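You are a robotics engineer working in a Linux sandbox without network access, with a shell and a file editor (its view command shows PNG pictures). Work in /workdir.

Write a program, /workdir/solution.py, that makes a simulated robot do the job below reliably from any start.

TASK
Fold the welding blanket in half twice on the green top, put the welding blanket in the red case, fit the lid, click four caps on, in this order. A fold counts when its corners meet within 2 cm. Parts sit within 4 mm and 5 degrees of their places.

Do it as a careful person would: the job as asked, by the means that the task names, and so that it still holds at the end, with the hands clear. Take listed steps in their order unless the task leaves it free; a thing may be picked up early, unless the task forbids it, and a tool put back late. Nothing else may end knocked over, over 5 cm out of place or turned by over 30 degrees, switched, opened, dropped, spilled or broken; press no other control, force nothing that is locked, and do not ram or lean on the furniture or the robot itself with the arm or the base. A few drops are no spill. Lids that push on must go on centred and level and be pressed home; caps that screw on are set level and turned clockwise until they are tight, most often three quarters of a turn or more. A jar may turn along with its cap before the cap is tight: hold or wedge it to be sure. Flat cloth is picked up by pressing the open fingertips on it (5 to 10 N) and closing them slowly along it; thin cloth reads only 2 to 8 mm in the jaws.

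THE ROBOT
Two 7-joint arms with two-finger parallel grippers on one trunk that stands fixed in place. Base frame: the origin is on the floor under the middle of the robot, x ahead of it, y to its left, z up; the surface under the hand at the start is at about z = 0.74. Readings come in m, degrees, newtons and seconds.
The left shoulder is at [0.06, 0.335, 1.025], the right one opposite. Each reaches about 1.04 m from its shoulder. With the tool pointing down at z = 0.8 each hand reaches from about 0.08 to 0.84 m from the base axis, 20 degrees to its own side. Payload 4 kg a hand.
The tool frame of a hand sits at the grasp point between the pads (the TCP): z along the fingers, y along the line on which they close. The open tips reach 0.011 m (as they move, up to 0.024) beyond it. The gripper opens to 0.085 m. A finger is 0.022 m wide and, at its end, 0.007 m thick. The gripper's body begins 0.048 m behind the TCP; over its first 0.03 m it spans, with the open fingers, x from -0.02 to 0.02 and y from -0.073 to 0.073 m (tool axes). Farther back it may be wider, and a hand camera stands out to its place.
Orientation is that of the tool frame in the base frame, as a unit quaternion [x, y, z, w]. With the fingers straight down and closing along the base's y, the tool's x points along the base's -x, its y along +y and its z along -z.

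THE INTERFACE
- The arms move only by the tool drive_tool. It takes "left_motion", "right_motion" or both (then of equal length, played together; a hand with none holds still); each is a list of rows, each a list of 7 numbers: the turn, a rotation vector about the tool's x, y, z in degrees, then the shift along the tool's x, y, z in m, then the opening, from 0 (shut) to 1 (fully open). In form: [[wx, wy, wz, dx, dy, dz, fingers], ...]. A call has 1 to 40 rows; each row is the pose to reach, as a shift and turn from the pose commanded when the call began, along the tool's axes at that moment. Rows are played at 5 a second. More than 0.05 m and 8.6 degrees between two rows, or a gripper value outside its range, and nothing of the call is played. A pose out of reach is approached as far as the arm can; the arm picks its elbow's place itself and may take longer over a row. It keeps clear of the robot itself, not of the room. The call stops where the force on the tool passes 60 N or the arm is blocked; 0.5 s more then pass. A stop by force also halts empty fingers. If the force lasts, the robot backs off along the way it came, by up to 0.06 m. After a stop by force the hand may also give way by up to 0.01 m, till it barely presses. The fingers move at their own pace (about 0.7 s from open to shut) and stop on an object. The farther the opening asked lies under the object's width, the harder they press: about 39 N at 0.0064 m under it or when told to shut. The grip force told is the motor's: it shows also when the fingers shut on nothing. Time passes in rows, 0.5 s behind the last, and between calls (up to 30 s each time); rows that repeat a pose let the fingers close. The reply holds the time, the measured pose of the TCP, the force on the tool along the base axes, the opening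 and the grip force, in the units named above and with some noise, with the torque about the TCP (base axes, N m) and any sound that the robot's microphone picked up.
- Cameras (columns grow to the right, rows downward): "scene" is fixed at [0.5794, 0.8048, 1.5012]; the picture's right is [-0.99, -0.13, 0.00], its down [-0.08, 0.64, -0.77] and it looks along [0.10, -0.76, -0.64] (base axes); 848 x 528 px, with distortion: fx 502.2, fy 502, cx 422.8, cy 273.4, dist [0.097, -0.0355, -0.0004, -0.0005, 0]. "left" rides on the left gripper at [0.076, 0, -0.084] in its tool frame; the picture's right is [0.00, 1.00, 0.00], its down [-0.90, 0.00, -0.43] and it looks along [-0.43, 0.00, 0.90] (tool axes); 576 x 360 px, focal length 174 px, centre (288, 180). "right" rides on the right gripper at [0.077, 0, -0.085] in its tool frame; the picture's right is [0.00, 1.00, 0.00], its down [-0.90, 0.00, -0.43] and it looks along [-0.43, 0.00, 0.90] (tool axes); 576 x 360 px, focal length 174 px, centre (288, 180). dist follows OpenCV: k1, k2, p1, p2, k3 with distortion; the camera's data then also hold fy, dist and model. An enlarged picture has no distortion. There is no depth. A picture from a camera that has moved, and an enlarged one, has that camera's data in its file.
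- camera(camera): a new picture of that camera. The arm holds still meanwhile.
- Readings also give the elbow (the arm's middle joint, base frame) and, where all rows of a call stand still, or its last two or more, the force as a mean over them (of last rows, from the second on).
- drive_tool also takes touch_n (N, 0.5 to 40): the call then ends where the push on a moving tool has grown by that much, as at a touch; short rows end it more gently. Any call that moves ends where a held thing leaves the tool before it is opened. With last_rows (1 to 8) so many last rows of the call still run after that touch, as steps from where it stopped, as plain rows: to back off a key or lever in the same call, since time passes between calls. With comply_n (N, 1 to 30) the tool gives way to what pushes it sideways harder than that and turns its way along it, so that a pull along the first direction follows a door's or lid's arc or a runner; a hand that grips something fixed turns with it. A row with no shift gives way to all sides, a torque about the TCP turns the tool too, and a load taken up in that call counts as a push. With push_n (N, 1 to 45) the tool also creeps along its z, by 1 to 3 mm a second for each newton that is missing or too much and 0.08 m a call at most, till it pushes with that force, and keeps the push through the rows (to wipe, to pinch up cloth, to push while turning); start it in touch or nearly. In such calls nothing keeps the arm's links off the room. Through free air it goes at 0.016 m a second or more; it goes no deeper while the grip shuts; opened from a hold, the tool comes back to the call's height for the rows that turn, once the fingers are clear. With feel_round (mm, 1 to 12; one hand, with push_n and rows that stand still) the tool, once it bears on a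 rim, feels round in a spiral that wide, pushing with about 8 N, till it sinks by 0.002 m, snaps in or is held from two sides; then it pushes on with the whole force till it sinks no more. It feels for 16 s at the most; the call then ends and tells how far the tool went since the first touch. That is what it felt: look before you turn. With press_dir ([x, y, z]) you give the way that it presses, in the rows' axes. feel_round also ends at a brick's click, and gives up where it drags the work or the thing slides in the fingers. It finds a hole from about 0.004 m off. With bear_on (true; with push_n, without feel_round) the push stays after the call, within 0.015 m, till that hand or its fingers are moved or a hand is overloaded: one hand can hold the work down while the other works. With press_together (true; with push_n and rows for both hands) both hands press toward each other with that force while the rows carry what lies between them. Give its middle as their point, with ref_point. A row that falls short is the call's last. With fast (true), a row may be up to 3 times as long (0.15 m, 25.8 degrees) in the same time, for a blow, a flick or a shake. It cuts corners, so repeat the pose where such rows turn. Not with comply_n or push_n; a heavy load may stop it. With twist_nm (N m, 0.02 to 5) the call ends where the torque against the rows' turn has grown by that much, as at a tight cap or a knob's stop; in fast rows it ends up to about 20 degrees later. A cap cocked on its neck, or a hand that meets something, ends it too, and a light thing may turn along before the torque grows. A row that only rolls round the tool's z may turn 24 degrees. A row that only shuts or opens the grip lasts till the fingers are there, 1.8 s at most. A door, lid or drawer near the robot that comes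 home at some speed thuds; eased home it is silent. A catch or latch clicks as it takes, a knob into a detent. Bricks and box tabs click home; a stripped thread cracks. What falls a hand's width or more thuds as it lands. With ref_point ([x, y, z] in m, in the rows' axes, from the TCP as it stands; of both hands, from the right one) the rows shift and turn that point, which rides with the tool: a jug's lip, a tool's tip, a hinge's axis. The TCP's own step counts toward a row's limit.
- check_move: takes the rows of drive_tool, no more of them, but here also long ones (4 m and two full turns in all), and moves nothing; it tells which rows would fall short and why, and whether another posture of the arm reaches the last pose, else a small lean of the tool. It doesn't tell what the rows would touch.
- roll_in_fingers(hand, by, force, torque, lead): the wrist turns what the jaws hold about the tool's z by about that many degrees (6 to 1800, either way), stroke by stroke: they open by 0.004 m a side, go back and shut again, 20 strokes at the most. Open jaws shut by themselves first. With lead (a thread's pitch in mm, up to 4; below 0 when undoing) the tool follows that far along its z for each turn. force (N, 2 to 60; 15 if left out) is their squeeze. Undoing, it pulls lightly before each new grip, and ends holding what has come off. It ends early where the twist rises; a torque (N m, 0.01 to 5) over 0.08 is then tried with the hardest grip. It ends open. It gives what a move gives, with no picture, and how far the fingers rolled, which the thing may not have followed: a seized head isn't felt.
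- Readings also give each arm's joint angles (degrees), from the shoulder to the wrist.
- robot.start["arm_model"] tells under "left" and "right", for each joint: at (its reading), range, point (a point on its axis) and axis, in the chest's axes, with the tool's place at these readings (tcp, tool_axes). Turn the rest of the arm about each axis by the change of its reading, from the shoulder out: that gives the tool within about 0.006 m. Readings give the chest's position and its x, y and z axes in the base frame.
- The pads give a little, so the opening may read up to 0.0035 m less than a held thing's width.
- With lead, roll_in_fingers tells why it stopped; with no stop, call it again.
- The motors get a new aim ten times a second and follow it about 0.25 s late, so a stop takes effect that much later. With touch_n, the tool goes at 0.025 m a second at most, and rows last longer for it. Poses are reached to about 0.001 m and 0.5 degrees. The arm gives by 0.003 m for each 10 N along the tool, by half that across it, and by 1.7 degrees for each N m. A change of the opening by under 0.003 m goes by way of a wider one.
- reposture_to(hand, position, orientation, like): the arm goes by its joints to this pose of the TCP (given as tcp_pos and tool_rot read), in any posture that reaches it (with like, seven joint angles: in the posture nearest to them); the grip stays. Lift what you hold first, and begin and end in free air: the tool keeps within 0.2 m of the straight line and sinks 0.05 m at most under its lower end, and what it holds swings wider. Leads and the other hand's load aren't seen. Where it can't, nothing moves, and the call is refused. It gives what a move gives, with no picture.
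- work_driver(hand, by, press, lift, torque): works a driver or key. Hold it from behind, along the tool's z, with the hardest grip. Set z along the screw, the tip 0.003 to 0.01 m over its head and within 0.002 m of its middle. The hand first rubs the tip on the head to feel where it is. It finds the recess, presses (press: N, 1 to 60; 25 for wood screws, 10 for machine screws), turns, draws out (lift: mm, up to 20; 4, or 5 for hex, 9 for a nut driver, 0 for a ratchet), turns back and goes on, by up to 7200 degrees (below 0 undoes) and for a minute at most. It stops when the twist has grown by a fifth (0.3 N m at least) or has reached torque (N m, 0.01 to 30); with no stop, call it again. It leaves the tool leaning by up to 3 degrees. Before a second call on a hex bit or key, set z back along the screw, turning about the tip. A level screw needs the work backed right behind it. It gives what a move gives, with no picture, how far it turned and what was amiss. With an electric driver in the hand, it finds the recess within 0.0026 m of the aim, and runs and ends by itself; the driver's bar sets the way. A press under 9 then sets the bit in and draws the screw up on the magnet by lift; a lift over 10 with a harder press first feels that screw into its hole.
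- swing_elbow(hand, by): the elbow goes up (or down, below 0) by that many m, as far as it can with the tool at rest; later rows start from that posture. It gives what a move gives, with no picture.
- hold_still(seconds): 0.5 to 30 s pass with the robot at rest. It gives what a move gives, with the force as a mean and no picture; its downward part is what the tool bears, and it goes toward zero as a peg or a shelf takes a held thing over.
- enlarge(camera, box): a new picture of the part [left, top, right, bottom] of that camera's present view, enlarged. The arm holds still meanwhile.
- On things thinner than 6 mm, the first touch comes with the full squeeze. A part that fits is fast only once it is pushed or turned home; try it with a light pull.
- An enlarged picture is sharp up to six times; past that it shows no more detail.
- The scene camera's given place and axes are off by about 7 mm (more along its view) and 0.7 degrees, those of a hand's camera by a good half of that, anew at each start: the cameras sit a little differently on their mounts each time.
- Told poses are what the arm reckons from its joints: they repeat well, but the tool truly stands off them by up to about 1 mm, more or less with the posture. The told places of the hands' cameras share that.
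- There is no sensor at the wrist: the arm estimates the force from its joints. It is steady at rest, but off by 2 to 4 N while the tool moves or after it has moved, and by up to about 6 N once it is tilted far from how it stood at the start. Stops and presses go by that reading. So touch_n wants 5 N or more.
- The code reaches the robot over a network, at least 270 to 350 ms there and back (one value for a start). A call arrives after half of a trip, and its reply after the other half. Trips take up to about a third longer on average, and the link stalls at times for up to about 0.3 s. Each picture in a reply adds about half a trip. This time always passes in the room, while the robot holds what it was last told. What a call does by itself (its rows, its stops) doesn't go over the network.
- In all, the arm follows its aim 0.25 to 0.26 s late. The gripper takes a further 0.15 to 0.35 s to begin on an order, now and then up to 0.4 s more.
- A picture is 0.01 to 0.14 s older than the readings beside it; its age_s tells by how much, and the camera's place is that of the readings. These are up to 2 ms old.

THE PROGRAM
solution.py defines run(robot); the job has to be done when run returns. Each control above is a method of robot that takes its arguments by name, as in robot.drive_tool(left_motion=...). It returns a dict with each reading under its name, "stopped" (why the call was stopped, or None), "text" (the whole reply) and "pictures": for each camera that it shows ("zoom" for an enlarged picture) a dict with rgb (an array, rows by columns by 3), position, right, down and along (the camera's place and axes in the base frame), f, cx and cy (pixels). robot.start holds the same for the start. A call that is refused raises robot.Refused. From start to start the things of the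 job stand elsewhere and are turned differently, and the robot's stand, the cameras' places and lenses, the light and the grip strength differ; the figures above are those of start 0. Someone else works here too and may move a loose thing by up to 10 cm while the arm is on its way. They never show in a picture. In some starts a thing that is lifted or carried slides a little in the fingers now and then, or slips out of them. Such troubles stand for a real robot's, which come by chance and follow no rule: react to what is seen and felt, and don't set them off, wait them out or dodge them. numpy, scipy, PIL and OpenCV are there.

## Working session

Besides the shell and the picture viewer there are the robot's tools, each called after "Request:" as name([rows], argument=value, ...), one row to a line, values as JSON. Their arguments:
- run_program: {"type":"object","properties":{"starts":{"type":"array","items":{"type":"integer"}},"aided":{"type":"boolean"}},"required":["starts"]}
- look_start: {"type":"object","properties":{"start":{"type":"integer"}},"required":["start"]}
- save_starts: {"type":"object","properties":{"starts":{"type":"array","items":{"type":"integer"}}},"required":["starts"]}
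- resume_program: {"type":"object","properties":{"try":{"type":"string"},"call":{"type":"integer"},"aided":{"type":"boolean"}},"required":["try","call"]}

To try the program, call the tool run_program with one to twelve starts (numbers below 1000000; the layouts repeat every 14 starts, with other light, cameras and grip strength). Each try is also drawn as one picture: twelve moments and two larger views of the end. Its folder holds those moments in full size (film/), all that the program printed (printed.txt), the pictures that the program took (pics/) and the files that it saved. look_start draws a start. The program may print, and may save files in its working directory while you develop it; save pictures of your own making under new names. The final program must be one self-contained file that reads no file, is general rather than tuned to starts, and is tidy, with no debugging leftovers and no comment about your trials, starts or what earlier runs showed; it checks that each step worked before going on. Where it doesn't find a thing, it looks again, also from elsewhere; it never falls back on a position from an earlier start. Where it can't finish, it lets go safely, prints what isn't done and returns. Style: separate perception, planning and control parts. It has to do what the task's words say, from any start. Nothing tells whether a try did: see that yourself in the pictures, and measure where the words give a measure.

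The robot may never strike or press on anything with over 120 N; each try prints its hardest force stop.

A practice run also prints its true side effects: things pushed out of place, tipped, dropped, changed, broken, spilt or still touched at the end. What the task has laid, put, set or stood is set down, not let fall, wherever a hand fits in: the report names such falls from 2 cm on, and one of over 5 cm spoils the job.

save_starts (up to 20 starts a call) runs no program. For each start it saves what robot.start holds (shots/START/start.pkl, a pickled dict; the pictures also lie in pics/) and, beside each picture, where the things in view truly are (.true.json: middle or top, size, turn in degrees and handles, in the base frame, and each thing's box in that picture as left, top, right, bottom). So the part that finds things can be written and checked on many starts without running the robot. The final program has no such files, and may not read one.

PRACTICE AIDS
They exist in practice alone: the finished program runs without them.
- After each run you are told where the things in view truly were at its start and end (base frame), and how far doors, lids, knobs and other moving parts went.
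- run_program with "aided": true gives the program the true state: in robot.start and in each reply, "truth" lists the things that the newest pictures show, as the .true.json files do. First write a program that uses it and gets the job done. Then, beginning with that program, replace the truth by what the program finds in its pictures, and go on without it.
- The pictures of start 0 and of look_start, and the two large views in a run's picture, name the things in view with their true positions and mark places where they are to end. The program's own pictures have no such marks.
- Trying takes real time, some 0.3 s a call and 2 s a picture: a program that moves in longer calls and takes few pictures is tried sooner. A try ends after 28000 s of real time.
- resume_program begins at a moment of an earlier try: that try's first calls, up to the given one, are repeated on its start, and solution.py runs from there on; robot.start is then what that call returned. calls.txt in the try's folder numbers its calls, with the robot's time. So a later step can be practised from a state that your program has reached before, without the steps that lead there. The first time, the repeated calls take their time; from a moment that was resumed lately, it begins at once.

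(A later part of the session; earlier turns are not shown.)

```bash
cd /workdir && wc -l src/*.py && cat src/e_job.py
```

```text
  146 src/a_geometry.py
  556 src/b_perception.py
  383 src/c_planning.py
  154 src/d_control.py
  657 src/e_job.py
 1896 total
# ======================================================================================
# The job
# ======================================================================================

# A picture that shows too little for a fit raises one of the last three.
MISHAPS = (Trouble, ValueError, IndexError, cv2.error)


def need(thing, complaint):
    if thing is None or thing is False or thing is np.False_:
        raise Trouble(complaint)
    return thing


class Bench:
    """The arms, their cameras, and where the things were last seen."""

    def __init__(self, robot):
        self.arms = Arms(robot)
        self.mounts = {hand: np.zeros(9) for hand in HANDS}
        self.gains = {hand: np.ones(3) for hand in HANDS}
        self.edge = self.case = self.lid = self.blanket = None
        self.caps, self.passed_over = [], []
        self.clicked = set()
        self.short_sides = dict.fromkeys(HANDS, BLANKET_SIDE / 2)

    def view(self, hand, box=None):
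        arms = self.arms
        return View(arms.picture(hand, box), arms.measured(hand), arms.width(hand), self.mounts[hand], self.gains[hand])

    def rest(self, *hands):
        for hand in hands:
            if length(self.arms.told[hand].tip - REST[hand].tip) > 0.02:
                self.arms.travel({hand: REST[hand]})

    def let_go(self):
        """Sets down what the hands hold and takes them up into free air."""
        arms = self.arms
        for hand in HANDS:
            try:
                if arms.holds(hand):
                    if arms.told[hand].tip[2] > TABLE_Z + 0.01:
                        arms.touch(hand, with_height(arms.told[hand], TABLE_Z), step=0.005)
                    arms.set_fingers([hand], 0.5)
                if arms.told[hand].tip[2] < CRUISE_Z:
                    arms.move({hand: [within_reach(hand, with_height(arms.told[hand], CRUISE_Z))]}, step=0.02)
            except Trouble:
                continue

    def make_way_for(self, hand):
        self.rest(LEFT if hand == RIGHT else RIGHT)

    def look_from(self, hand, pose):
        self.make_way_for(hand)
        self.arms.travel({hand: pose})
        return self.view(hand)

    def look(self, hand, place, distance, z=TABLE_Z):
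        return self.look_from(hand, plan_look(hand, at_height(place, z), distance))

    def search(self, first):
        """Views of the whole top, one after the other, beginning at the given place."""
        places = [vec(self.edge + x, y) for x in (0.1, 0.3) for y in (0.5, 0.2, -0.1, -0.4, -0.65)]
        for place in [first, *sorted(places, key=lambda place: length(place - first))]:
            yield self.look(nearer_hand(place - [0, 0.1]), place, 0.36)

    def survey(self):
        """Calibrates the hand cameras on the blanket and finds all the things."""
        self.blanket = need(self._spot_blanket(), "the blanket was not found")
        views = {hand: [] for hand in HANDS}
        for poses in zip(*(plan_survey(hand, self.blanket) for hand in HANDS)):
            self.arms.travel(dict(zip(HANDS, poses)), height=0)
            for hand in HANDS:
                views[hand].append(self.view(hand))
        mounts, misfit = calibrate(views)
        need(misfit < 0.004, "the views of the blanket do not agree")
        self.mounts = mounts
        self.edge = need(find_table_edge(views[LEFT] + views[RIGHT]), "the edge of the top was not found")
        self.find_case(self.blanket + [-0.03, -0.38])
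        self.find_lid(self.blanket + [-0.03, 0.4])
        self.find_caps(len(STUDS), vec(self.edge + 0.1, self.lid.centre[1] - 0.05))

    def _spot_blanket(self):
        for y in (0.1, 0.3):
            self.arms.travel({hand: plan_survey(hand, vec(0.75, SIDE[hand] * (y - 0.1)))[0] for hand in HANDS})
            views = [self.view(hand) for hand in HANDS]
            for hand, view in zip(HANDS, views):
                self.gains[hand] = colour_gains(view)
                view.balance(self.gains[hand])
            seen = np.vstack([view.plane_map(CLOTH_Z)[largest_part(view.orange & on_table(view))] for view in views])
            if len(seen) > 10000:
                return np.percentile(seen, [1, 99], axis=0).mean(0)
        return None

    def find_case(self, place):
        """Measures the open case from above, and gives that view."""
        searching = self.search(place)
        for _ in range(6):
            view = self.look(RIGHT, place, 0.29, RIM_Z)
            region = case_region(view)
            known = self.case and region_of(view, self.case)
            for part in (region, known):
                case = part is not None and part.any() and fit_case(view, part)
                if case:
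                    self.case = case
                    return view
            while region is None:
                view = need(next(searching, None), "the case was not found")
                region = case_region(view)
            place = rough_place(view, region, TABLE_Z + 0.02)
        raise Trouble("the case could not be measured")

    def find_lid(self, place):
        """Measures the lid wherever it lies, and gives that view."""
        for view in self.search(place):
            lid = find_lid(view, self.case)
            if lid:
                self.lid = lid
                log('found lid',self.lid,true('case lid'))
                return view
        raise Trouble("the lid was not found")

    def find_caps(self, count, place):
        """Looks about till so many loose caps are known, or the whole top has been seen."""
        self.caps = []
        for view in self.search(place):
            self.caps = merged(self.caps + self.loose_caps(view))
            if len(self.caps) >= count:
                break
        log('found caps',self.caps)

    def loose_caps(self, view):
        return [cap for cap in find_caps(view, self.lid)
                if is_loose(cap, self.case) and all(apart(cap, other) for other in self.passed_over)]

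    def obstacles(self):
        return self.caps, [self.case, self.lid]


class ClothWork:
    """Folds the blanket on the top and lays it in the case."""

    def __init__(self, bench, caps):
        self.bench, self.arms, self.caps = bench, bench.arms, caps
        self.extra_overhang = 0.0

    def clear_room(self):
        """Moves caps that stand where the hands have to work."""
        bench, limit = self.bench, self._lane() + 0.245
        for _ in range(6):
            if len(bench.caps) < len(STUDS):
                bench.find_caps(len(STUDS), vec(bench.edge + 0.1, limit + 0.05))
            cap = next((cap for cap in bench.caps if cap.place[1] < limit), None)
            if cap is None:
                return
            self.caps.shift(cap, vec(cap.place[0], limit + 0.06), lambda spot: spot[1] > limit + 0.05)
        raise Trouble("a cap is still in the way")

    def fold_once(self):
        self._double(1, FLAT_CONTACTS, FLAT_ALLOWANCE)

    def fold_again(self):
        self._double(2, STRIP_CONTACTS, STRIP_ALLOWANCE)

    def stow(self):
        bench = self.bench
        if not blanket_inside(bench.find_case(bench.case.centre), bench.case):
            with self._safely(STOW_HEADINGS):
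                self._lay_in_case(self._present(self._measure(), 4, PACKET_CONTACTS))
            need(blanket_inside(bench.find_case(bench.case.centre), bench.case), "the blanket does not lie in the case")
            logc('stowed')

    def _double(self, layers, contacts, allowance):
        """Folds the blanket that lies in so many layers in half."""
        sheet = self._measure()
        if layers_of(sheet) != 2 * layers:
            with self._safely(FOLD_HEADINGS):
                self._fold(self._present(sheet, layers, contacts), allowance)
            need(layers_of(self._measure()) == 2 * layers, "the fold is not true")

    @contextmanager
    def _safely(self, headings):
        """On trouble, lays what the hands still hold of the blanket back on the top."""
        try:
            yield
        except MISHAPS:
            arms = self.arms
            if any(arms.holds(hand) for hand in HANDS):
                aside = self._lane() - np.mean([arms.told[hand].tip[1] for hand in HANDS])
                places = {hand: vec(self.bench.edge, arms.told[hand].tip[1] + aside) for hand in HANDS}
                ways = {hand: plan_way(hand, headings[hand], places[hand], SET_DOWN_WAY) for hand in HANDS}
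                arms.move({hand: [raised(arms.told[hand], 0.04), *ways[hand]] for hand in HANDS}, step=0.02)
                self._leave_blanket()
            raise

    def _lay_in_case(self, sheet):
        arms, bench = self.arms, self.bench
        grips = self._grip(sheet, STOW_HEADINGS)
        self._lead(STOW_HEADINGS, grips, HOIST_WAY, 0.02)
        places = plan_stowing(grips, bench.case)
        self._lead(STOW_HEADINGS, places, OVER_CASE_WAY, 0.02)
        shift = case_shift([bench.view(hand) for hand in HANDS], bench.case)
        log('case shift',shift)
        if shift.any():
            bench.case = bench.case._replace(centre=bench.case.centre + shift)
            places = plan_stowing(grips, bench.case)
            self._lead(STOW_HEADINGS, places, OVER_CASE_WAY[-1:], 0.01)
        arms.move({hand: plan_way(hand, STOW_HEADINGS[hand], places[hand], INTO_CASE_WAY[hand]) for hand in HANDS},
                  step=0.012, turn=5)
        arms.set_fingers(HANDS, 0.2)
        clear = {hand: backed(arms.told[hand], 0.05) for hand in HANDS}
        arms.move({hand: [pose, shifted(pose, [-0.04, 0, 0.06])] for hand, pose in clear.items()}, step=0.01)
        arms.move({LEFT: [edge_pose(LEFT, STOW_HEADINGS[LEFT], (bench.edge, self._lane() + 0.3), 0.2, 0)]})

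    def _lane(self):
        """The y about which the blanket is folded, beside the case."""
        return self.bench.case.centre[1] + 0.365

    def _measure(self):
        bench = self.bench
        for y in (bench.blanket[1], self._lane() + 0.15, self._lane() - 0.1):
            self.arms.travel({hand: plan_sheet_look(hand, y, bench.edge) for hand in HANDS})
            sheet = find_sheet({hand: bench.view(hand) for hand in HANDS}, bench.edge)
            log(sheet); logc('measure')
            if sheet:
                bench.blanket = sheet.centre
                if abs(sheet.centre[1] - y) < 0.12:
                    break
        else:
            raise Trouble("the blanket was not found")
        if sheet.size[0] > 0.7 * BLANKET_SIDE:
            left_side = BLANKET_SIDE if sheet.size[1] > 0.7 * BLANKET_SIDE else CREASE_SIDE
            return unrolled(sheet, {LEFT: left_side, RIGHT: BLANKET_SIDE}, bench.edge)
        bench.short_sides.update({hand: length(sheet.near[hand] - sheet.far[hand])
                                  for hand in HANDS if sheet.near[hand][0] > bench.edge - 0.005})
        return unrolled(sheet, bench.short_sides, bench.edge)

    def _present(self, sheet, layers, contacts):
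        """Slides the blanket till the side that is to be gripped stands out over the top's edge."""
        edge = self.bench.edge
        least, overhang, most = np.add(OVERHANG[layers], self.extra_overhang)
        for slides in range(6):
            need(layers_of(sheet) == layers, "the blanket does not lie as it should")
            quarter_turn = sheet.size[1] > 1.5 * sheet.size[0]
            leeway = 0.0015 * max(0, slides - 1)
            placed = (not quarter_turn and abs(sheet.centre[1] - self._lane()) < 0.025
                      and all(least - leeway < edge - corner[0] < most + leeway for corner in sheet.near.values()))
            if placed and (slides or not self.extra_overhang):
                return sheet
            self._slide(plan_slide(sheet, contacts, quarter_turn, vec(edge - overhang, self._lane())))
            sheet = self._measure()
        raise Trouble("the blanket could not be brought to the edge")

    def _slide(self, paths):
        arms = self.arms
        if LEFT not in paths:
            self.bench.rest(LEFT)
        arms.travel({hand: raised(path[0], 0.024) for hand, path in paths.items()}, height=TABLE_Z + 0.08)
        for hand, path in paths.items():
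            need(arms.touch(hand, raised(path[0], -0.015)), "the fingers did not meet the blanket")
        heights = {hand: arms.told[hand].tip[2] - CLOTH_Z - 0.0015 for hand in paths}
        arms.move({hand: [raised(pose, heights[hand]) for pose in path] + [raised(path[-1], 0.04)]
                   for hand, path in paths.items()}, step=0.012, turn=3.4)

    def _grip(self, sheet, headings):
        """Takes the two near corners and lifts them a little. Gives each hand's place on the top's edge."""
        arms, edge = self.arms, self.bench.edge
        places = {hand: vec(edge, sheet.near[hand][1] - SIDE[hand] * GRIP_IN) for hand in HANDS}
        for hand in HANDS:
            arms.reposture(hand, edge_pose(hand, headings[hand], places[hand] + [0.04, 0.07 * SIDE[hand]], 0.17, 5), -1)
        for hand in HANDS:
            corner = near_corner(self.bench.view(hand), hand, edge); log('corner',corner)
            need(corner is not None and length(corner - [edge - 0.018, sheet.near[hand][1]]) < 0.022,
                 "the blanket has been moved")
        ways = {hand: plan_edge_approach(hand, headings[hand], places[hand]) for hand in HANDS}
        arms.move({hand: [jaws_at(pose, CLOTH_OPENING) for pose in way[:-1]] for hand, way in ways.items()})
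        arms.move({hand: [jaws_at(way[-1], CLOTH_OPENING)] for hand, way in ways.items()}, step=0.015)
        arms.move({hand: [jaws_at(way[-1], opening) for opening in (0.45, 0.3, 0.15, 0, 0, 0)]
                   for hand, way in ways.items()})
        bunched = max(map(arms.width, HANDS)) > THICKEST[layers_of(sheet)]
        if bunched or not all(map(arms.holds, HANDS)):
            self.extra_overhang += -0.003 if bunched else 0.003
            arms.move({hand: [jaws_at(pose, CLOTH_OPENING) for pose in way[-1:] * 4 + way[::-1]]
                       for hand, way in ways.items()}, step=0.015)
            raise Trouble("the corners do not lie flat in the fingers")
        self.extra_overhang = 0.0
        places = {hand: places[hand] + [0, 0.002 * SIDE[hand]] for hand in HANDS}
        self._lead(headings, places, LIFT_WAY, 0.02)
        return places

    def _lead(self, headings, references, way, step):
        self.arms.move({hand: plan_way(hand, headings[hand], references[hand], way) for hand in HANDS}, step=step)
        if not all(self.arms.holds(hand) for hand in HANDS):
            raise Slipped("the blanket slipped from the fingers")

    def _fold(self, sheet, allowance):
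        grips = self._grip(sheet, FOLD_HEADINGS)
        offsets = {hand: grips[hand] - sheet.near[hand] + allowance[hand] - [GRIP_OUT, 0] for hand in HANDS}
        tail = self._draw(sheet, grips)
        self._lead(FOLD_HEADINGS, plan_landing(tail, offsets, sheet), LAY_WAY, 0.02)
< truncated lines 308-340 >
...aised(corner, -0.012))
        arms.move({RIGHT: [raised(corner, 0.04), clear]}, step=0.015)


class LidWork:
    """Brings the lid within the right hand's reach and sets it over the studs."""

    def __init__(self, bench):
        self.bench, self.arms = bench, bench.arms
        self.case_in_doubt = False

    def fit(self):
        bench = self.bench
        bench.find_lid(bench.lid.centre)
        lid = bench.lid
        if self._seated(lid):
            return
        if (self._on_case(lid) and self.case_in_doubt) or not plan_lid_carry(RIGHT, lid, self._seat(), True):
            hand = nearer_hand(lid.centre)
            place = plan_lid_handover(hand, lid, self._seat(), bench.caps, bench.edge)
            self._carry(hand, need(place, "there is no free place to hand the lid over"), False)
        if not self._on_case(bench.lid):
            bench.find_case(bench.case.centre)
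        self._carry(RIGHT, self._seat(), True)
        bench.find_lid(bench.case.centre)
        need(self._seated(bench.lid), "the lid does not sit on the case")

    def _seat(self):
        return self.bench.case._replace(z=SEATED_LID_Z)

    def _on_case(self, lid):
        return plate_distance(self.bench.case, plate_rim(lid)).min() < -0.003

    def _seated(self, lid):
        seat = self._seat()
        return (length(lid.centre - seat.centre) < 0.008 and abs(wrap(lid.yaw - seat.yaw, 180)) < 3
                and abs(lid.z - seat.z) < 0.006 and np.degrees(lid.tilt.magnitude()) < 2)

    def _carry(self, hand, goal, onto_studs):
        arms, bench = self.arms, self.bench
        put = self._take(hand, goal, onto_studs)
        try:
            arms.travel({hand: raised(put, 0.04)}, height=max(put.tip[2], arms.told[hand].tip[2]) + 0.04, step=0.025)
        finally:
            bench.lid = goal._replace(centre=arms.told[hand].tip[:2])
        held = refit_lid(bench.view(hand), goal._replace(z=goal.z + 0.04), bench.case)
        log('held',held,true('case lid')); log('goal',goal,true('red case'))
        need(arms.holds(hand), "the lid slipped from the fingers")
        if held:
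            put = plan_lid_landing(hand, arms.told[hand], held, goal, put)
        arms.move({hand: [raised(put, 0.025 if onto_studs else 0.015)]}, step=0.01, turn=4)
        self.case_in_doubt = onto_studs
        arms.touch(hand, raised(put, -0.008))
        if onto_studs and arms.told[hand].tip[2] > put.tip[2] + 0.005:
            arms.press(hand, 10, feel_round=6)
        arms.set_fingers([hand], LID_OPENING)
        arms.move({hand: [backed(arms.told[hand], 0.04)]}, step=0.02)

    def _take(self, hand, goal, level):
        """Grips the handle after a close look, and gives the hand's pose for the lid at the goal."""
        arms, bench = self.arms, self.bench
        for _ in range(4):
            lid = bench.lid
            take, _ = need(plan_lid_carry(hand, lid, goal, level), "the lid is out of reach")
            bench.make_way_for(hand)
            arms.travel({hand: within_reach(hand, raised(take, LID_HOVER))._replace(opening=LID_OPENING)})
            seen = refit_lid(bench.view(hand), lid, bench.case)
            log('lid',seen,true('case lid'))
            if seen and length(seen.centre - lid.centre) < 0.015:
                bench.lid = seen
                break
            bench.find_lid(lid.centre)
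        else:
            raise Trouble("the lid could not be measured")
        take, put = need(plan_lid_carry(hand, bench.lid, goal, level), "the lid is out of reach")
        arms.travel({hand: raised(take, 0.035)}, height=0)
        need(not arms.touch(hand, take, 12, 0.005), "the fingers met something above the handle")
        arms.set_fingers([hand], 0.0)
        need(0.01 < arms.width(hand) < 0.024, "the handle is not in the fingers")
        return put


class CapWork:
    """Fetches the caps one by one and clicks them onto the studs."""

    def __init__(self, bench):
        self.bench, self.arms = bench, bench.arms

    def fit(self):
        bench = self.bench
        bench.passed_over = []
        bare = self._bare_studs()
        if len(bench.caps) < len(bare):
            bench.find_caps(len(bare), self._middle())
        for index in sorted(bare, key=lambda index: -studs_of(bench.case)[index, 0]):
            lean = lean_for(RIGHT, studs_of(bench.case), SEATED_LID_Z)
            self._fetch(lean)
            try:
                self._set_on(index, lean)
            finally:
                if self.arms.holds(RIGHT):
                    self._put_back(lean)
        need(not self._bare_studs(), "a stud is still bare")
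        for index in set(range(len(STUDS))) - bench.clicked:
            self._press_home(index)

    def _middle(self):
        """The place where caps are handed over."""
        return vec(self.bench.edge + 0.14, max(-0.04, self.bench.case.centre[1] + 0.3))

    def _bare_studs(self):
        """Measures the shut case, looks at both pairs of studs and tells which have no cap."""
        bench = self.bench
        view = bench.find_lid(bench.case.centre)
        need(abs(bench.lid.z - SEATED_LID_Z) < 0.008, "the lid is not on the case")
        bench.lid = lid = fit_to_height(view, bench.lid, SEATED_LID_Z)
        bench.case = bench.case._replace(centre=lid.centre, yaw=bench.case.yaw + wrap(lid.yaw - bench.case.yaw, 180))
        studs, bare = studs_of(bench.case), set()
        for pair in ([0, 1], [2, 3]):
            view = bench.look(RIGHT, studs[pair].mean(0), 0.22, SEATED_LID_Z)
            bare |= {index for index in pair if stud_is_bare(view, studs[index])}
        bench.clicked -= bare
        log('bare',bare,bench.clicked)
        return bare

    def _fetch(self, lean):
        """Gets an upright cap into the right hand."""
        bench, middle = self.bench, self._middle()

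        def at_hand(spot):
            return plan_cap_grip(RIGHT, Cap(spot), lean, [], [bench.case]) is not None

        for _ in range(12):
            if not bench.caps:
                bench.find_caps(1, middle)
            need(len(bench.caps) > 0, "no loose cap was found within reach")
            cap = min(bench.caps, key=lambda cap: cap.place[1])
            cap = self._examine(RIGHT if at_hand(cap.place) else nearer_hand(cap.place), cap)
            if not cap:
                continue
            if cap.mouth[2] >= 0:
                self._turn_upward(cap)
                continue
            grip = plan_cap_grip(RIGHT, cap, lean, *bench.obstacles())
            if not grip:
                self._move(cap, self._free_spot(middle, lambda spot: at_hand(spot + 0.005)))
            elif self._take(RIGHT, cap, grip):
                return
        raise Trouble("no cap could be picked up")

    def _turn_upward(self, cap):
        """Tips a toppled cap a quarter turn toward upright, or brings it to where that can be done."""
        (caps, plates), edge = self.bench.obstacles(), self.bench.edge
        turn = plan_quarter_turn(cap, caps, plates, edge)
        if not turn:
            others, middle = others_than(cap, caps), self._middle()
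            wanted = vec(middle[0] + 0.04, np.clip(cap.place[1], middle[1], middle[1] + 0.3))
            self._move(cap, self._free_spot(wanted, lambda spot: can_tip_at(spot, others, plates, edge)))
            return
        hand, take, put = turn
        if self._take(hand, cap, take):
            self.arms.move({hand: [raised(take, 0.015), raised(put, 0.015)]}, step=0.01)
            self._set_down(hand, put, Cap(cap.place))

    def shift(self, cap, wanted, allowed):
        """Moves a cap to a free place near the wanted one."""
        cap = self._examine(nearer_hand(cap.place), cap)
        if cap:
            self._move(cap, self._free_spot(wanted, allowed))

    def _free_spot(self, wanted, allowed=lambda spot: True):
        bench = self.bench
        spots = (spot for room in (0.05, 0.032) for spot in free_spots(wanted, room, *bench.obstacles(), bench.edge))
        return need(next(filter(allowed, spots), None), "there is no free place for a cap")

    def _examine(self, hand, cap):
        """The cap as it shows from close above, or None if it is no longer there."""
        bench = self.bench
        for lean in (16, 30):
            view = bench.look_from(hand, plan_close_look(hand, cap, lean, *bench.obstacles()))
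            seen = sorted(bench.loose_caps(view), key=lambda other: length(other.place - cap.place))
            bench.caps = merged(seen + others_than(cap, bench.caps))
            log('cap',cap,seen[:1],true('black cap'))
            if seen and length(seen[0].place - cap.place) < 0.012:
                cap = seen[0]
            column, row = (int(number) for number in view.pixels(cap_middle(cap)))
            view = bench.view(hand, [column - 64, row - 40, column + 64, row + 40])
            close = next((other for other in find_caps(view, bench.lid) if not apart(other, cap)), None)
            if close:
                bench.caps = merged([close._replace(mouth=UP) if close.mouth[2] and shows_bore(view, close) else close,
                                     *bench.caps])
                log('zoom',bench.caps[0])
                return bench.caps[0]
        self._pass_over(cap)
        return None

    def _take(self, hand, cap, grip):
        """Shuts the fingers on the cap, and tells whether they hold it."""
        arms, bench = self.arms, self.bench
        bench.make_way_for(hand)
        above, height = plan_cap_approach(hand, arms.told[hand], grip, bench.case)
        arms.travel({hand: above._replace(opening=CAP_OPENING)}, height)
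        need(not arms.touch(hand, grip, 10, 0.005), "the fingers met something beside the cap")
        width = gripped_width(grip, cap)
        arms.set_fingers([hand], (width - CAP_SQUEEZE) / FULL_OPENING)
        if not arms.holds(hand) or abs(arms.width(hand) - width) > 0.002:
            self._release(hand)
            return False
        bench.caps = others_than(cap, bench.caps)
        return True

    def _carry(self, hand, goal):
        route = plan_cap_route(hand, self.arms.told[hand], goal, self.bench.obstacles()[1], self.bench.edge)
        self.arms.follow({hand: route}, step=0.025)
        if not self.arms.holds(hand):
            raise Slipped("the cap slipped from the fingers")

    def _set_down(self, hand, pose, cap):
        self.arms.touch(hand, raised(pose, -0.001))
        self._release(hand)
        self.bench.caps.append(cap)

    def _release(self, hand):
        self.arms.set_fingers([hand], CAP_OPENING)
        self.arms.move({hand: [backed(raised(self.arms.told[hand], 0.01), 0.02)]}, step=0.02)

    def _move(self, cap, spot):
        plan = plan_cap_move(cap, spot, *self.bench.obstacles())
        if not plan:
            self._pass_over(cap)
            return
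        hand, grip, put = plan
        if self._take(hand, cap, grip):
            self._carry(hand, raised(put, 0.012))
            self._set_down(hand, put, Cap(spot))

    def _pass_over(self, cap):
        """Leaves aside what is no cap after all, or one that no hand can grip."""
        self.bench.passed_over.append(cap)
        self.bench.caps = others_than(cap, self.bench.caps)

    def _put_back(self, lean):
        spot = self._free_spot(self._middle())
        put = cap_pose(spot, TABLE_Z, azimuth(RIGHT, spot), lean)
        self._carry(RIGHT, raised(put, 0.012))
        self._set_down(RIGHT, put, Cap(spot))

    def _set_on(self, index, lean):
        """Brings the held cap over the stud, corrects by what the camera shows there, and presses it on."""
        arms, bench = self.arms, self.bench
        stud = studs_of(bench.case)[index]
        heading = azimuth(RIGHT, stud)
        behind = Cap(stud - spin([0.022, 0], heading), SEATED_LID_Z + CAP_HOVER)
        self._carry(RIGHT, cap_pose(behind.place, behind.z, heading, lean))
        view = bench.view(RIGHT)
        seen = need(find_stud(view, stud), "the stud is not where it was")
        offset = held_cap_offset(view, behind, heading)
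        home = cap_pose(seen - offset, SEATED_LID_Z, heading, lean)
        log('stud',stud,seen,'held',offset,behind.place+offset,[t for t in true('black cap') if t['centre'][2]>.82],true('red case'))
        arms.move({RIGHT: [raised(home, 0.02)]}, step=0.015)
        snaps = arms.snaps
        arms.touch(RIGHT, home)
        arms.set_fingers([RIGHT], 0.0)
        arms.press(RIGHT, 25, feel_round=4)
        log('above home',arms.told[RIGHT].tip-home.tip)
        sunk = abs(arms.told[RIGHT].tip[2] - home.tip[2]) < 0.006
        need(arms.snaps > snaps or sunk, "the cap did not go onto its stud")
        self._release(RIGHT)
        if arms.snaps > snaps:
            bench.clicked.add(index)

    def _press_home(self, index):
        """Presses with the shut fingertips on a cap that sits on its stud but has not clicked."""
        arms = self.arms
        stud = studs_of(self.bench.case)[index]
        rot = aim(azimuth(RIGHT, stud), max(4, lean_for(RIGHT, [stud + [0.01, 0]], SEATED_LID_Z)))
        top = Pose(at_height(stud, SEATED_LID_Z + CAP_HEIGHT) + rot.apply([0.01, 0, 0]), rot, 0.0)
        snaps = arms.snaps
        arms.travel({RIGHT: raised(top, 0.02)})
        need(arms.touch(RIGHT, raised(top, -0.005)), "the cap is not on its stud")
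        log('top',arms.told[RIGHT].tip-top.tip)
        for force in (25, 35):
            arms.press(RIGHT, force, rows=8)
            log('top',arms.told[RIGHT].tip-top.tip)
            if arms.snaps > snaps:
                break
        proud = arms.told[RIGHT].tip[2] - top.tip[2]
        arms.move({RIGHT: [raised(top, 0.03)]}, step=0.01)
        need(arms.snaps > snaps or proud < 0.0035, "a cap has not clicked")
        self.bench.clicked.add(index)


def steps_of(bench):
    """The job's steps: what each is called, how it is done and how often it may be tried."""
    caps = CapWork(bench)
    cloth = ClothWork(bench, caps)
    return [("find the things", bench.survey, 3),
            ("make room for folding", cloth.clear_room, 3),
            ("fold the blanket in half", cloth.fold_once, 4),
            ("fold it in half again", cloth.fold_again, 4),
            ("put it in the case", cloth.stow, 4),
            ("fit the lid", LidWork(bench).fit, 6),
            ("click the caps on", caps.fit, 6)]


def attempt(bench, name, step, tries):
    """Repeats a step till it has worked. A slip uses up only a part of a try."""
    while tries > 0:
        try:
            step()
            return True
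        except MISHAPS as trouble:
            print(f"Trying to {name}: {trouble}.")
            tries -= 0.25 if isinstance(trouble, Slipped) else 1
            bench.let_go()
    return False


def run(robot):
    bench = Bench(robot)
    steps = steps_of(bench)
    while steps and attempt(bench, *steps[0]):
        steps.pop(0)
    attempt(bench, "take the hands away", lambda: bench.rest(*HANDS), 2)
    print("Not done: " + ", ".join(name for name, _, _ in steps) + "." if steps else "The job is done.")
```

```bash
cd /workdir && ls runs/069_start66 && grep -n -i -B12 -A12 "blocked" runs/069_start66/log.txt | cut -c1-260 | head -90
```

```text
calls.txt
film
film.png
log.txt
pics
printed.txt
solution.py
state0.pkl
state131.pkl
state165.pkl
state256.pkl
state28.pkl
state61.pkl
state97.pkl
473-RECKON 1.4 0.24
474-251 [picture<view<look_from] camera right
475-share 0.0274
476-share 0.0505
477-bare set() {1, 2, 3}
478-RECKON 1.4 0.24
479-252 [follow<travel<_press_home] t=636.7 r=693 r [ 0.8653 -0.5497  0.8367] F[1.3, -0.2, 0.2] w0.0 g26 J[-20, 69, -24, 29, 25, 59, -6]
480-RECKON 0.9 0.44
481-253 [touch<_press_home<fit] t=640.4 r=696 r [ 0.866  -0.5496  0.8186] F[0.7, 0.8, 1.1] w0.0 g22 J[-20, 69, -23, 32, 25, 56, -7] !! ["stopped in row 13 (right hand): the force on the tool changed by as much as was asked; the commanded pose now lies on the r
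482-top [0.0007 0.0004 0.0028]
483-254 [press<_press_home<fit] t=642.9 r=699 r [ 0.8668 -0.55    0.8178] F[-9.6, 3.3, 24.1] w0.0 g22 J[-21, 69, -23, 33, 25, 54, -7]
484-top [ 0.0015 -0.0001  0.0019]
485:255 [press<_press_home<fit] t=645.8 r=703 r [ 0.8691 -0.5505  0.8181] F[-0.9, 0.6, 2.7] w0.0 g22 J[-21, 69, -22, 34, 25, 53, -8] !! ['stops so far: 1', 'stopped in row 8 (right hand): the arm was blocked; the commanded pose is now the measured one']
486:PRINT Trying to click the caps on: the arm was stopped: stopped in row 8 (right hand): the arm was blocked; the commanded pose is now the measured one.
487-256 [let_go] t=647.4 r=705 r [ 0.8687 -0.5508  0.8673] F[0.7, 0.0, 0.0] w0.0 g26 J[-20, 67, -23, 29, 23, 59, -6] !! ['stops so far: 1']
488-STEP 6 click the caps on after call 256
489-RECKON 2.7 0.0
490-257 [follow<travel<look_from] t=650.1 r=706 r [ 0.6492 -0.4715  0.9732] F[0.6, 0.4, -0.8] w0.0 g26 J[-31, 31, -28, 81, 19, 51, -14] !! ['stops so far: 1']
491-RECKON 1.0 0.16
492-258 [picture<view<look_from] camera right
493-found lid P([ 0.7169 -0.4874] 270.0 z0.7952 t[ 0.1 -0.1]) [T([0.716, -0.486, 0.81] -90.0 t0 [0.792, 0.828])]
494-RECKON 1.0 0.16
495-259 [follow<travel<look_from] t=653.1 r=709 r [ 0.802  -0.4772  0.8898] F[-0.1, -0.3, -0.4] w0.0 g26 J[-19, 55, -23, 49, 23, 58, -10] !! ['stops so far: 1']
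496-RECKON 1.2 0.13
497-260 [picture<view<look_from] camera right
498-share 0.0154
```

```bash
cd /workdir && grep -n "_set_on\|^stud\|above home\|^top\|_press_home" runs/069_start66/log.txt | cut -c1-520
```

```text
351:178 [follow<_carry<_set_on] t=453.5 r=522 r [ 0.8363 -0.4249  0.8425] F[0.3, -1.6, -1.7] w0.0216 g12 J[-15, 60, -23, 49, 25, 52, -11]
353:179 [picture<view<_set_on] camera right
354:stud [ 0.8564 -0.4272] [ 0.8569 -0.4263] held [ 0. -0.] [ 0.8345 -0.4247] [T([0.834, -0.423, 0.843] t0)] [T([0.715, -0.485, 0.773] -90.0 t0 [0.74, 0.807])]
355:180 [_set_on<fit<go] t=455.5 r=524 r [ 0.8589 -0.4259  0.8226] F[0.5, -0.3, 0.8] w0.0216 g12 J[-14, 65, -23, 41, 25, 54, -9]
356:181 [touch<_set_on<fit] t=458.3 r=527 r [ 0.859  -0.4262  0.8059] F[-1.2, 0.3, 4.4] w0.0219 g12 J[-14, 66, -22, 42, 25, 52, -9]
357:182 [set_fingers<_set_on<fit] t=459.8 r=529 r [ 0.8589 -0.4262  0.8055] F[-1.3, 0.1, 4.6] w0.0219 g30 J[-13, 66, -22, 42, 25, 52, -10]
358:183 [press<_set_on<fit] t=467.4 r=541 r [ 0.858  -0.4263  0.8012] F[1.7, -1.6, 2.4] w0.0216 g31 J[-14, 64, -21, 47, 25, 46, -11] !! ['the right tool went since the first touch: [-0.0015, 0.0001, -0.0046]', 'heard: snap', 'stopped in row 4 (right hand): it sank and bears again, or is held from two sides; the commanded pose is now the measured one']
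359:above home [-0.0005  0.0003 -0.0017]
360:184 [set_fingers<_release<_set_on] t=469.1 r=544 r [ 0.8579 -0.4269  0.8002] F[0.4, -0.9, 1.1] w0.0355 g0 J[-14, 64, -21, 47, 25, 46, -11]
361:185 [_release<_set_on<fit] t=470.4 r=545 r [ 0.8506 -0.4261  0.8288] F[0.3, -0.2, -1.2] w0.0355 g0 J[-14, 61, -21, 49, 24, 48, -11]
374:192 [follow<_carry<_set_on] t=491.7 r=561 r [ 0.7857 -0.415   0.8402] F[1.0, 0.1, -0.4] w0.0216 g12 J[-17, 54, -23, 62, 25, 47, -11]
375:193 [follow<_carry<_set_on] t=494.2 r=563 r [ 0.8372 -0.5422  0.8417] F[-0.7, -0.8, -0.9] w0.0216 g12 J[-22, 64, -23, 38, 24, 57, -8]
377:194 [picture<view<_set_on] camera right
378:stud [ 0.8563 -0.5472] [ 0.8566 -0.5473] held [ 0. -0.] [ 0.835  -0.5416] [T([0.835, -0.541, 0.842] t0)] [T([0.715, -0.485, 0.773] -90.0 t0 [0.74, 0.807])]
379:195 [_set_on<fit<go] t=496.0 r=565 r [ 0.8588 -0.5481  0.8218] F[1.1, 0.0, -0.7] w0.0216 g12 J[-20, 70, -23, 28, 24, 61, -6]
380:196 [touch<_set_on<fit] t=499.1 r=568 r [ 0.8599 -0.5471  0.8068] F[0.7, -0.3, 0.6] w0.0219 g12 J[-20, 71, -22, 30, 24, 58, -6] !! ["stopped in row 10 (right hand): the force on the tool changed by as much as was asked; the commanded pose now lies on the row's line, as far along as the tool got"]
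381:197 [set_fingers<_set_on<fit] t=500.5 r=570 r [ 0.8598 -0.5471  0.807 ] F[3.1, 0.3, 0.1] w0.0219 g31 J[-20, 70, -22, 31, 24, 57, -6]
382:198 [press<_set_on<fit] t=507.1 r=581 r [ 0.8589 -0.547   0.8018] F[1.0, 0.6, 2.1] w0.0216 g31 J[-20, 70, -21, 34, 23, 55, -8] !! ['the right tool went since the first touch: [-0.0012, 0.0004, -0.0051]', 'stopped in row 4 (right hand): it sank and bears again, or is held from two sides; the commanded pose is now the measured one']
383:above home [ 0.0008  0.0006 -0.0012]
384:199 [set_fingers<_release<_set_on] t=508.9 r=584 r [ 0.8585 -0.5472  0.7998] F[1.0, -0.2, 0.0] w0.0355 g0 J[-20, 70, -21, 34, 23, 54, -8]
385:200 [_release<_set_on<fit] t=510.2 r=585 r [ 0.8512 -0.5449  0.8286] F[-0.2, -1.2, -0.4] w0.0355 g0 J[-20, 66, -21, 36, 23, 56, -8]
398:207 [follow<_carry<_set_on] t=533.1 r=601 r [ 0.6513 -0.2861  0.7751] F[0.5, 0.2, -0.9] w0.0219 g13 J[-4, 44, -15, 98, 33, 22, -33]
399:208 [follow<_carry<_set_on] t=536.9 r=604 r [ 0.5563 -0.4233  0.8424] F[0.5, 0.4, -1.0] w0.0219 g12 J[-24, 28, -18, 114, 27, 18, -25]
401:209 [follow<_carry<_set_on] t=538.0 r=605 r [ 0.5563 -0.4237  0.8433] F[1.1, 0.1, -1.5] w0.0219 g12 J[-23, 28, -17, 115, 28, 16, -26]
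402:210 [picture<view<_set_on] camera right
403:stud [ 0.5764 -0.427 ] [ 0.5763 -0.4263] held [ 0.0063 -0.0011] [ 0.561  -0.4243] [T([0.561, -0.424, 0.844] t1)] [T([0.715, -0.485, 0.773] -90.0 t0 [0.74, 0.807])]
404:211 [_set_on<fit<go] t=539.8 r=607 r [ 0.5724 -0.4257  0.8236] F[0.4, 0.7, -1.4] w0.0219 g12 J[-21, 31, -14, 113, 29, 14, -27]
405:212 [touch<_set_on<fit] t=542.6 r=610 r [ 0.572  -0.4252  0.8053] F[-1.7, 1.9, 1.8] w0.0219 g12 J[-18, 33, -10, 114, 30, 11, -28]
406:213 [set_fingers<_set_on<fit] t=544.3 r=612 r [ 0.572  -0.4253  0.8051] F[-2.0, 1.5, 2.3] w0.0216 g30 J[-18, 33, -10, 115, 30, 10, -28]
407:214 [press<_set_on<fit] t=551.8 r=624 r [ 0.5707 -0.425   0.8029] F[-0.2, 0.0, -1.3] w0.0216 g30 J[-13, 32, -3, 118, 31, 5, -30] !! ['the right tool went since the first touch: [-0.002, 0.0007, -0.0025]', 'heard: snap', 'stopped in row 4 (right hand): it sank and bears again, or is held from two sides; the commanded pose is now the measured one']
408:above home [-0.0008  0.0004  0.    ]
409:215 [set_fingers<_release<_set_on] t=553.5 r=626 r [ 0.5707 -0.425   0.8029] F[-0.7, -0.6, -1.4] w0.036 g0 J[-13, 32, -3, 118, 31, 5, -30]
410:216 [_release<_set_on<fit] t=554.8 r=626 r [ 0.5623 -0.4232  0.8306] F[-0.1, -1.0, -1.7] w0.036 g0 J[-16, 28, -8, 118, 30, 9, -28]
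448:237 [follow<_carry<_set_on] t=606.5 r=662 r [ 0.5576 -0.5394  0.8426] F[1.9, -0.4, -1.5] w0.0216 g13 J[-37, 32, -20, 108, 29, 21, -26]
450:238 [picture<view<_set_on] camera right
451:stud [ 0.5763 -0.547 ] [ 0.5758 -0.5469] held [ 0. -0.] [ 0.556  -0.5387] [T([0.556, -0.538, 0.844] t0)] [T([0.715, -0.485, 0.773] -90.0 t0 [0.74, 0.807])]
452:239 [_set_on<fit<go] t=608.3 r=663 r [ 0.5774 -0.5474  0.8222] F[0.8, -1.1, -0.6] w0.0216 g12 J[-35, 36, -18, 105, 30, 20, -26]
453:240 [touch<_set_on<fit] t=611.1 r=666 r [ 0.5781 -0.5473  0.8047] F[-1.0, -1.0, 4.3] w0.0219 g12 J[-33, 37, -15, 106, 31, 17, -28]
454:241 [set_fingers<_set_on<fit] t=612.8 r=669 r [ 0.578  -0.5472  0.8043] F[-0.7, -1.3, 3.6] w0.0216 g30 J[-33, 37, -15, 106, 32, 16, -28]
455:242 [press<_set_on<fit] t=620.2 r=681 r [ 0.5776 -0.5467  0.802 ] F[1.1, -1.1, -1.4] w0.0216 g30 J[-33, 37, -13, 108, 32, 14, -27] !! ['the right tool went since the first touch: [-0.0009, 0.0003, -0.0026]', 'heard: snap', 'stopped in row 4 (right hand): it sank and bears again, or is held from two sides; the commanded pose is now the measured one']
456:above home [ 0.0003  0.0008 -0.001 ]
457:243 [set_fingers<_release<_set_on] t=621.9 r=683 r [ 0.5774 -0.5466  0.8018] F[-0.1, -0.8, -1.1] w0.0355 g0 J[-33, 37, -13, 108, 32, 14, -28]
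458:244 [_release<_set_on<fit] t=623.1 r=683 r [ 0.5703 -0.5441  0.8295] F[0.7, -0.6, -1.1] w0.0355 g0 J[-35, 34, -17, 108, 30, 18, -26]
479:252 [follow<travel<_press_home] t=636.7 r=693 r [ 0.8653 -0.5497  0.8367] F[1.3, -0.2, 0.2] w0.0 g26 J[-20, 69, -24, 29, 25, 59, -6]
481:253 [touch<_press_home<fit] t=640.4 r=696 r [ 0.866  -0.5496  0.8186] F[0.7, 0.8, 1.1] w0.0 g22 J[-20, 69, -23, 32, 25, 56, -7] !! ["stopped in row 13 (right hand): the force on the tool changed by as much as was asked; the commanded pose now lies on the row's line, as far along as the tool got"]
482:top [0.0007 0.0004 0.0028]
483:254 [press<_press_home<fit] t=642.9 r=699 r [ 0.8668 -0.55    0.8178] F[-9.6, 3.3, 24.1] w0.0 g22 J[-21, 69, -23, 33, 25, 54, -7]
484:top [ 0.0015 -0.0001  0.0019]
485:255 [press<_press_home<fit] t=645.8 r=703 r [ 0.8691 -0.5505  0.8181] F[-0.9, 0.6, 2.7] w0.0 g22 J[-21, 69, -22, 34, 25, 53, -8] !! ['stops so far: 1', 'stopped in row 8 (right hand): the arm was blocked; the commanded pose is now the measured one']
526:269 [follow<travel<_press_home] t=669.4 r=721 r [ 0.8674 -0.5503  0.8403] F[0.2, -1.4, 0.2] w0.0 g26 J[-20, 69, -22, 28, 23, 59, -6] !! ['stops so far: 1']
528:270 [follow<travel<_press_home] t=670.5 r=721 r [ 0.8652 -0.5494  0.832 ] F[0.3, 0.0, -1.4] w0.0 g26 J[-20, 69, -22, 30, 23, 58, -6] !! ['stops so far: 1']
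529:271 [touch<_press_home<fit] t=673.6 r=724 r [ 0.8645 -0.5494  0.8188] F[-0.6, -0.9, 0.3] w0.0 g22 J[-20, 69, -22, 31, 23, 56, -6] !! ['heard: snap', 'stops so far: 1', "stopped in row 11 (right hand): the force on the tool changed by as much as was asked; the commanded pose now lies on the row's line, as far along as the tool got"]
530:top [-0.0013  0.0004  0.0029]
531:272 [press<_press_home<fit] t=676.0 r=727 r [ 0.8649 -0.5494  0.8185] F[-13.9, 3.1, 24.0] w0.0 g22 J[-20, 69, -21, 33, 23, 55, -7] !! ['stops so far: 1']
532:top [-0.0009  0.0004  0.0026]
533:273 [_press_home<fit<go] t=677.6 r=729 r [ 0.8661 -0.5487  0.819 ] F[-0.6, -0.6, -1.0] w0.0 g26 J[-20, 70, -21, 30, 23, 57, -6] !! ['stops so far: 1']
```

```bash
cd /workdir && cat src/d_control.py; for d in runs/06[0-9]_start*; do echo $d $(grep -c "press<_press_home" $d/log.txt 2>/dev/null); done | awk '$2>0'
```

```text
# ======================================================================================
# Control
# ======================================================================================

class Trouble(Exception):
    """A step did not go as planned."""


class Slipped(Trouble):
    """What a hand held has left its fingers."""


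class Arms:
    """Moves the hands along poses in the base frame and keeps the newest readings."""

    def __init__(self, robot):
        self.robot = robot
        self.reply = robot.start
        self.told = {hand: self.measured(hand)._replace(opening=min(1.0, self.width(hand) / FULL_OPENING))
                     for hand in HANDS}
        self.wrist_bend = dict.fromkeys(HANDS)
        self.snaps = 0

    def measured(self, hand):
        rot = Rotation.from_quat(self.reply[hand + "_tool_rot"])
        return Pose(vec(*self.reply[hand + "_tcp_pos"]) + rot.apply([0, 0, TCP_TO_TIP]), rot)

    def width(self, hand):
        return self.reply[hand + "_gripper_width"]

    def holds(self, hand):
        return self.reply[hand + "_grasp_force"] > 4 and self.width(hand) > 0.0007

    def picture(self, hand, box=None):
        if box:
            return self.robot.enlarge(camera=hand, box=box)["pictures"]["zoom"]
        return self.robot.camera(camera=hand)["pictures"][hand]

    def move(self, paths, step=0.04, turn=8.0, **options):
        """Leads each hand through its poses; the hands pass corresponding poses together."""
        rows = {hand: [] for hand in paths}
        last = dict(self.told)
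        for goals in zip(*paths.values()):
            legs = {hand: (last[hand], goal if goal.opening is not None
                           else goal._replace(opening=last[hand].opening))
                    for hand, goal in zip(paths, goals)}
            count = max(max(length(b.tip - a.tip) / step, angle_between(a.rot, b.rot) / turn)
                        for a, b in legs.values())
            for hand, (a, b) in legs.items():
                swing = (a.rot.inv() * b.rot).as_rotvec()
                for part in np.linspace(0, 1, max(1, int(np.ceil(count - 1e-6))) + 1)[1:]:
                    rows[hand].append(Pose(a.tip + part * (b.tip - a.tip), a.rot * Rotation.from_rotvec(part * swing),
                                           a.opening + part * (b.opening - a.opening)))
                last[hand] = b
        for first in range(0, len(next(iter(rows.values()))), 40):
            self._play({hand: poses[first:first + 40] for hand, poses in rows.items()}, options)
            if self.reply["stopped"]:
                break

    def _call(self, control, **arguments):
        try:
            self.reply = control(**arguments)
        except self.robot.Refused as refusal:
            raise Trouble(f"a move was refused ({refusal})") from refusal
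        self.snaps += any(line.startswith("heard") and "snap" in line for line in self.reply["text"].splitlines())

    def _play(self, rows, options):
        motions = {hand + "_motion": [self._row(self.told[hand], pose) for pose in poses]
                   for hand, poses in rows.items()}
        self._call(self.robot.drive_tool, **motions, **options)
        stop = self.reply["stopped"] or ""
        short = "out of reach" in self.reply["text"]
        for hand, poses in rows.items():
            self.told[hand] = poses[-1]
            if stop or short or "push_n" in options or "comply_n" in options:
                self.told[hand] = self.measured(hand)._replace(opening=poses[-1].opening)
        if "left the tool" in stop:
            raise Slipped("the load slipped from the fingers")
        if stop and "feel_round" not in options and not ("touch_n" in options and "changed by as much" in stop):
            raise Trouble("the arm was stopped: " + stop)
        if short and any(length(self.told[hand].tip - poses[-1].tip) > 0.004 for hand, poses in rows.items()):
            raise Trouble("a pose was out of reach")

    @staticmethod
    def _tcp(pose):
        return pose.tip - pose.rot.apply([0, 0, TCP_TO_TIP])

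    def _row(self, start, pose):
        back = start.rot.inv()
        shift = back.apply(self._tcp(pose) - self._tcp(start))
        turn = (back * pose.rot).as_rotvec(degrees=True)
        return [float(number) for number in (*turn, *shift, np.clip(pose.opening, 0, 1))]

    def touch(self, hand, pose, force=6, step=0.002):
        """Goes slowly toward the pose and tells whether something was met on the way."""
        self.move({hand: [pose]}, step=step, touch_n=force)
        return bool(self.reply["stopped"])

    def press(self, hand, force, rows=4, **options):
        down = self.told[hand].rot.inv().apply(-UP)
        self.move({hand: [self.told[hand]] * rows}, push_n=force, press_dir=down.tolist(), **options)

    def set_fingers(self, hands, opening):
        self.move({hand: [self.told[hand]._replace(opening=opening)] * 2 for hand in hands})

    def reposture(self, hand, pose, wrist_bend):
        """Takes the arm by its joints to the pose, if need be by way of a place further out."""
        for detour in (0.0, 0.05, 0.1, 0.16):
            by_way_of = within_reach(hand, shifted(pose, [0, detour * SIDE[hand], detour / 2]))
            try:
                self._reposture(hand, by_way_of, wrist_bend)
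            except Trouble:
                continue
            if detour:
                self.move({hand: [pose]})
            return
        raise Trouble("the arm found no way to its posture")

    def _reposture(self, hand, pose, wrist_bend):
        self._call(self.robot.reposture_to, hand=hand, position=self._tcp(pose).tolist(),
                   orientation=pose.rot.as_quat().tolist(), like=joint_angles(hand, pose, wrist_bend))
        arrived = not self.reply["stopped"]
        self.told[hand] = (pose if arrived else self.measured(hand))._replace(opening=self.told[hand].opening)
        self.wrist_bend[hand] = wrist_bend if arrived else None
        if not arrived:
            raise Trouble("the arm was stopped: " + self.reply["stopped"])

    def travel(self, goals, height=CRUISE_Z, **options):
        """Takes hands to their goals, fingers downward, crossing no lower than the height."""
        for hand, goal in goals.items():
            self._reckon_anew(hand)
            if self.wrist_bend[hand] != 1:
                self.reposture(hand, plan_upright(hand, self.told[hand], goal), 1)
        self.follow({hand: plan_travel(hand, self.told[hand], goal, height) for hand, goal in goals.items()}, **options)

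    def follow(self, paths, **options):
        """Leads hands along paths through free air and sees to it that they end at the last pose."""
        count = max(len(path) for path in paths.values())
        self.move({hand: path + path[-1:] * (count - len(path)) for hand, path in paths.items()}, **options)
        astray = {hand: path[-1:] for hand, path in paths.items() if self._reckon_anew(hand)}
        if astray:
            self.move(astray, step=0.01)

    def _reckon_anew(self, hand):
        """Rows count from the commanded pose, which a press leaves uncertain. Where the free hand
        stands off it, the measured pose is taken instead."""
        told, measured = self.told[hand], self.measured(hand)
        astray = length(told.tip - measured.tip) > 0.002 or angle_between(told.rot, measured.rot) > 0.5
        log('RECKON',round(1000*length(told.tip - measured.tip),1),round(np.degrees((told.rot.inv() * measured.rot).magnitude()),2))
        if astray:
            self.told[hand] = measured._replace(opening=told.opening)
        return astray


runs/069_start24 1
runs/069_start66 3
```

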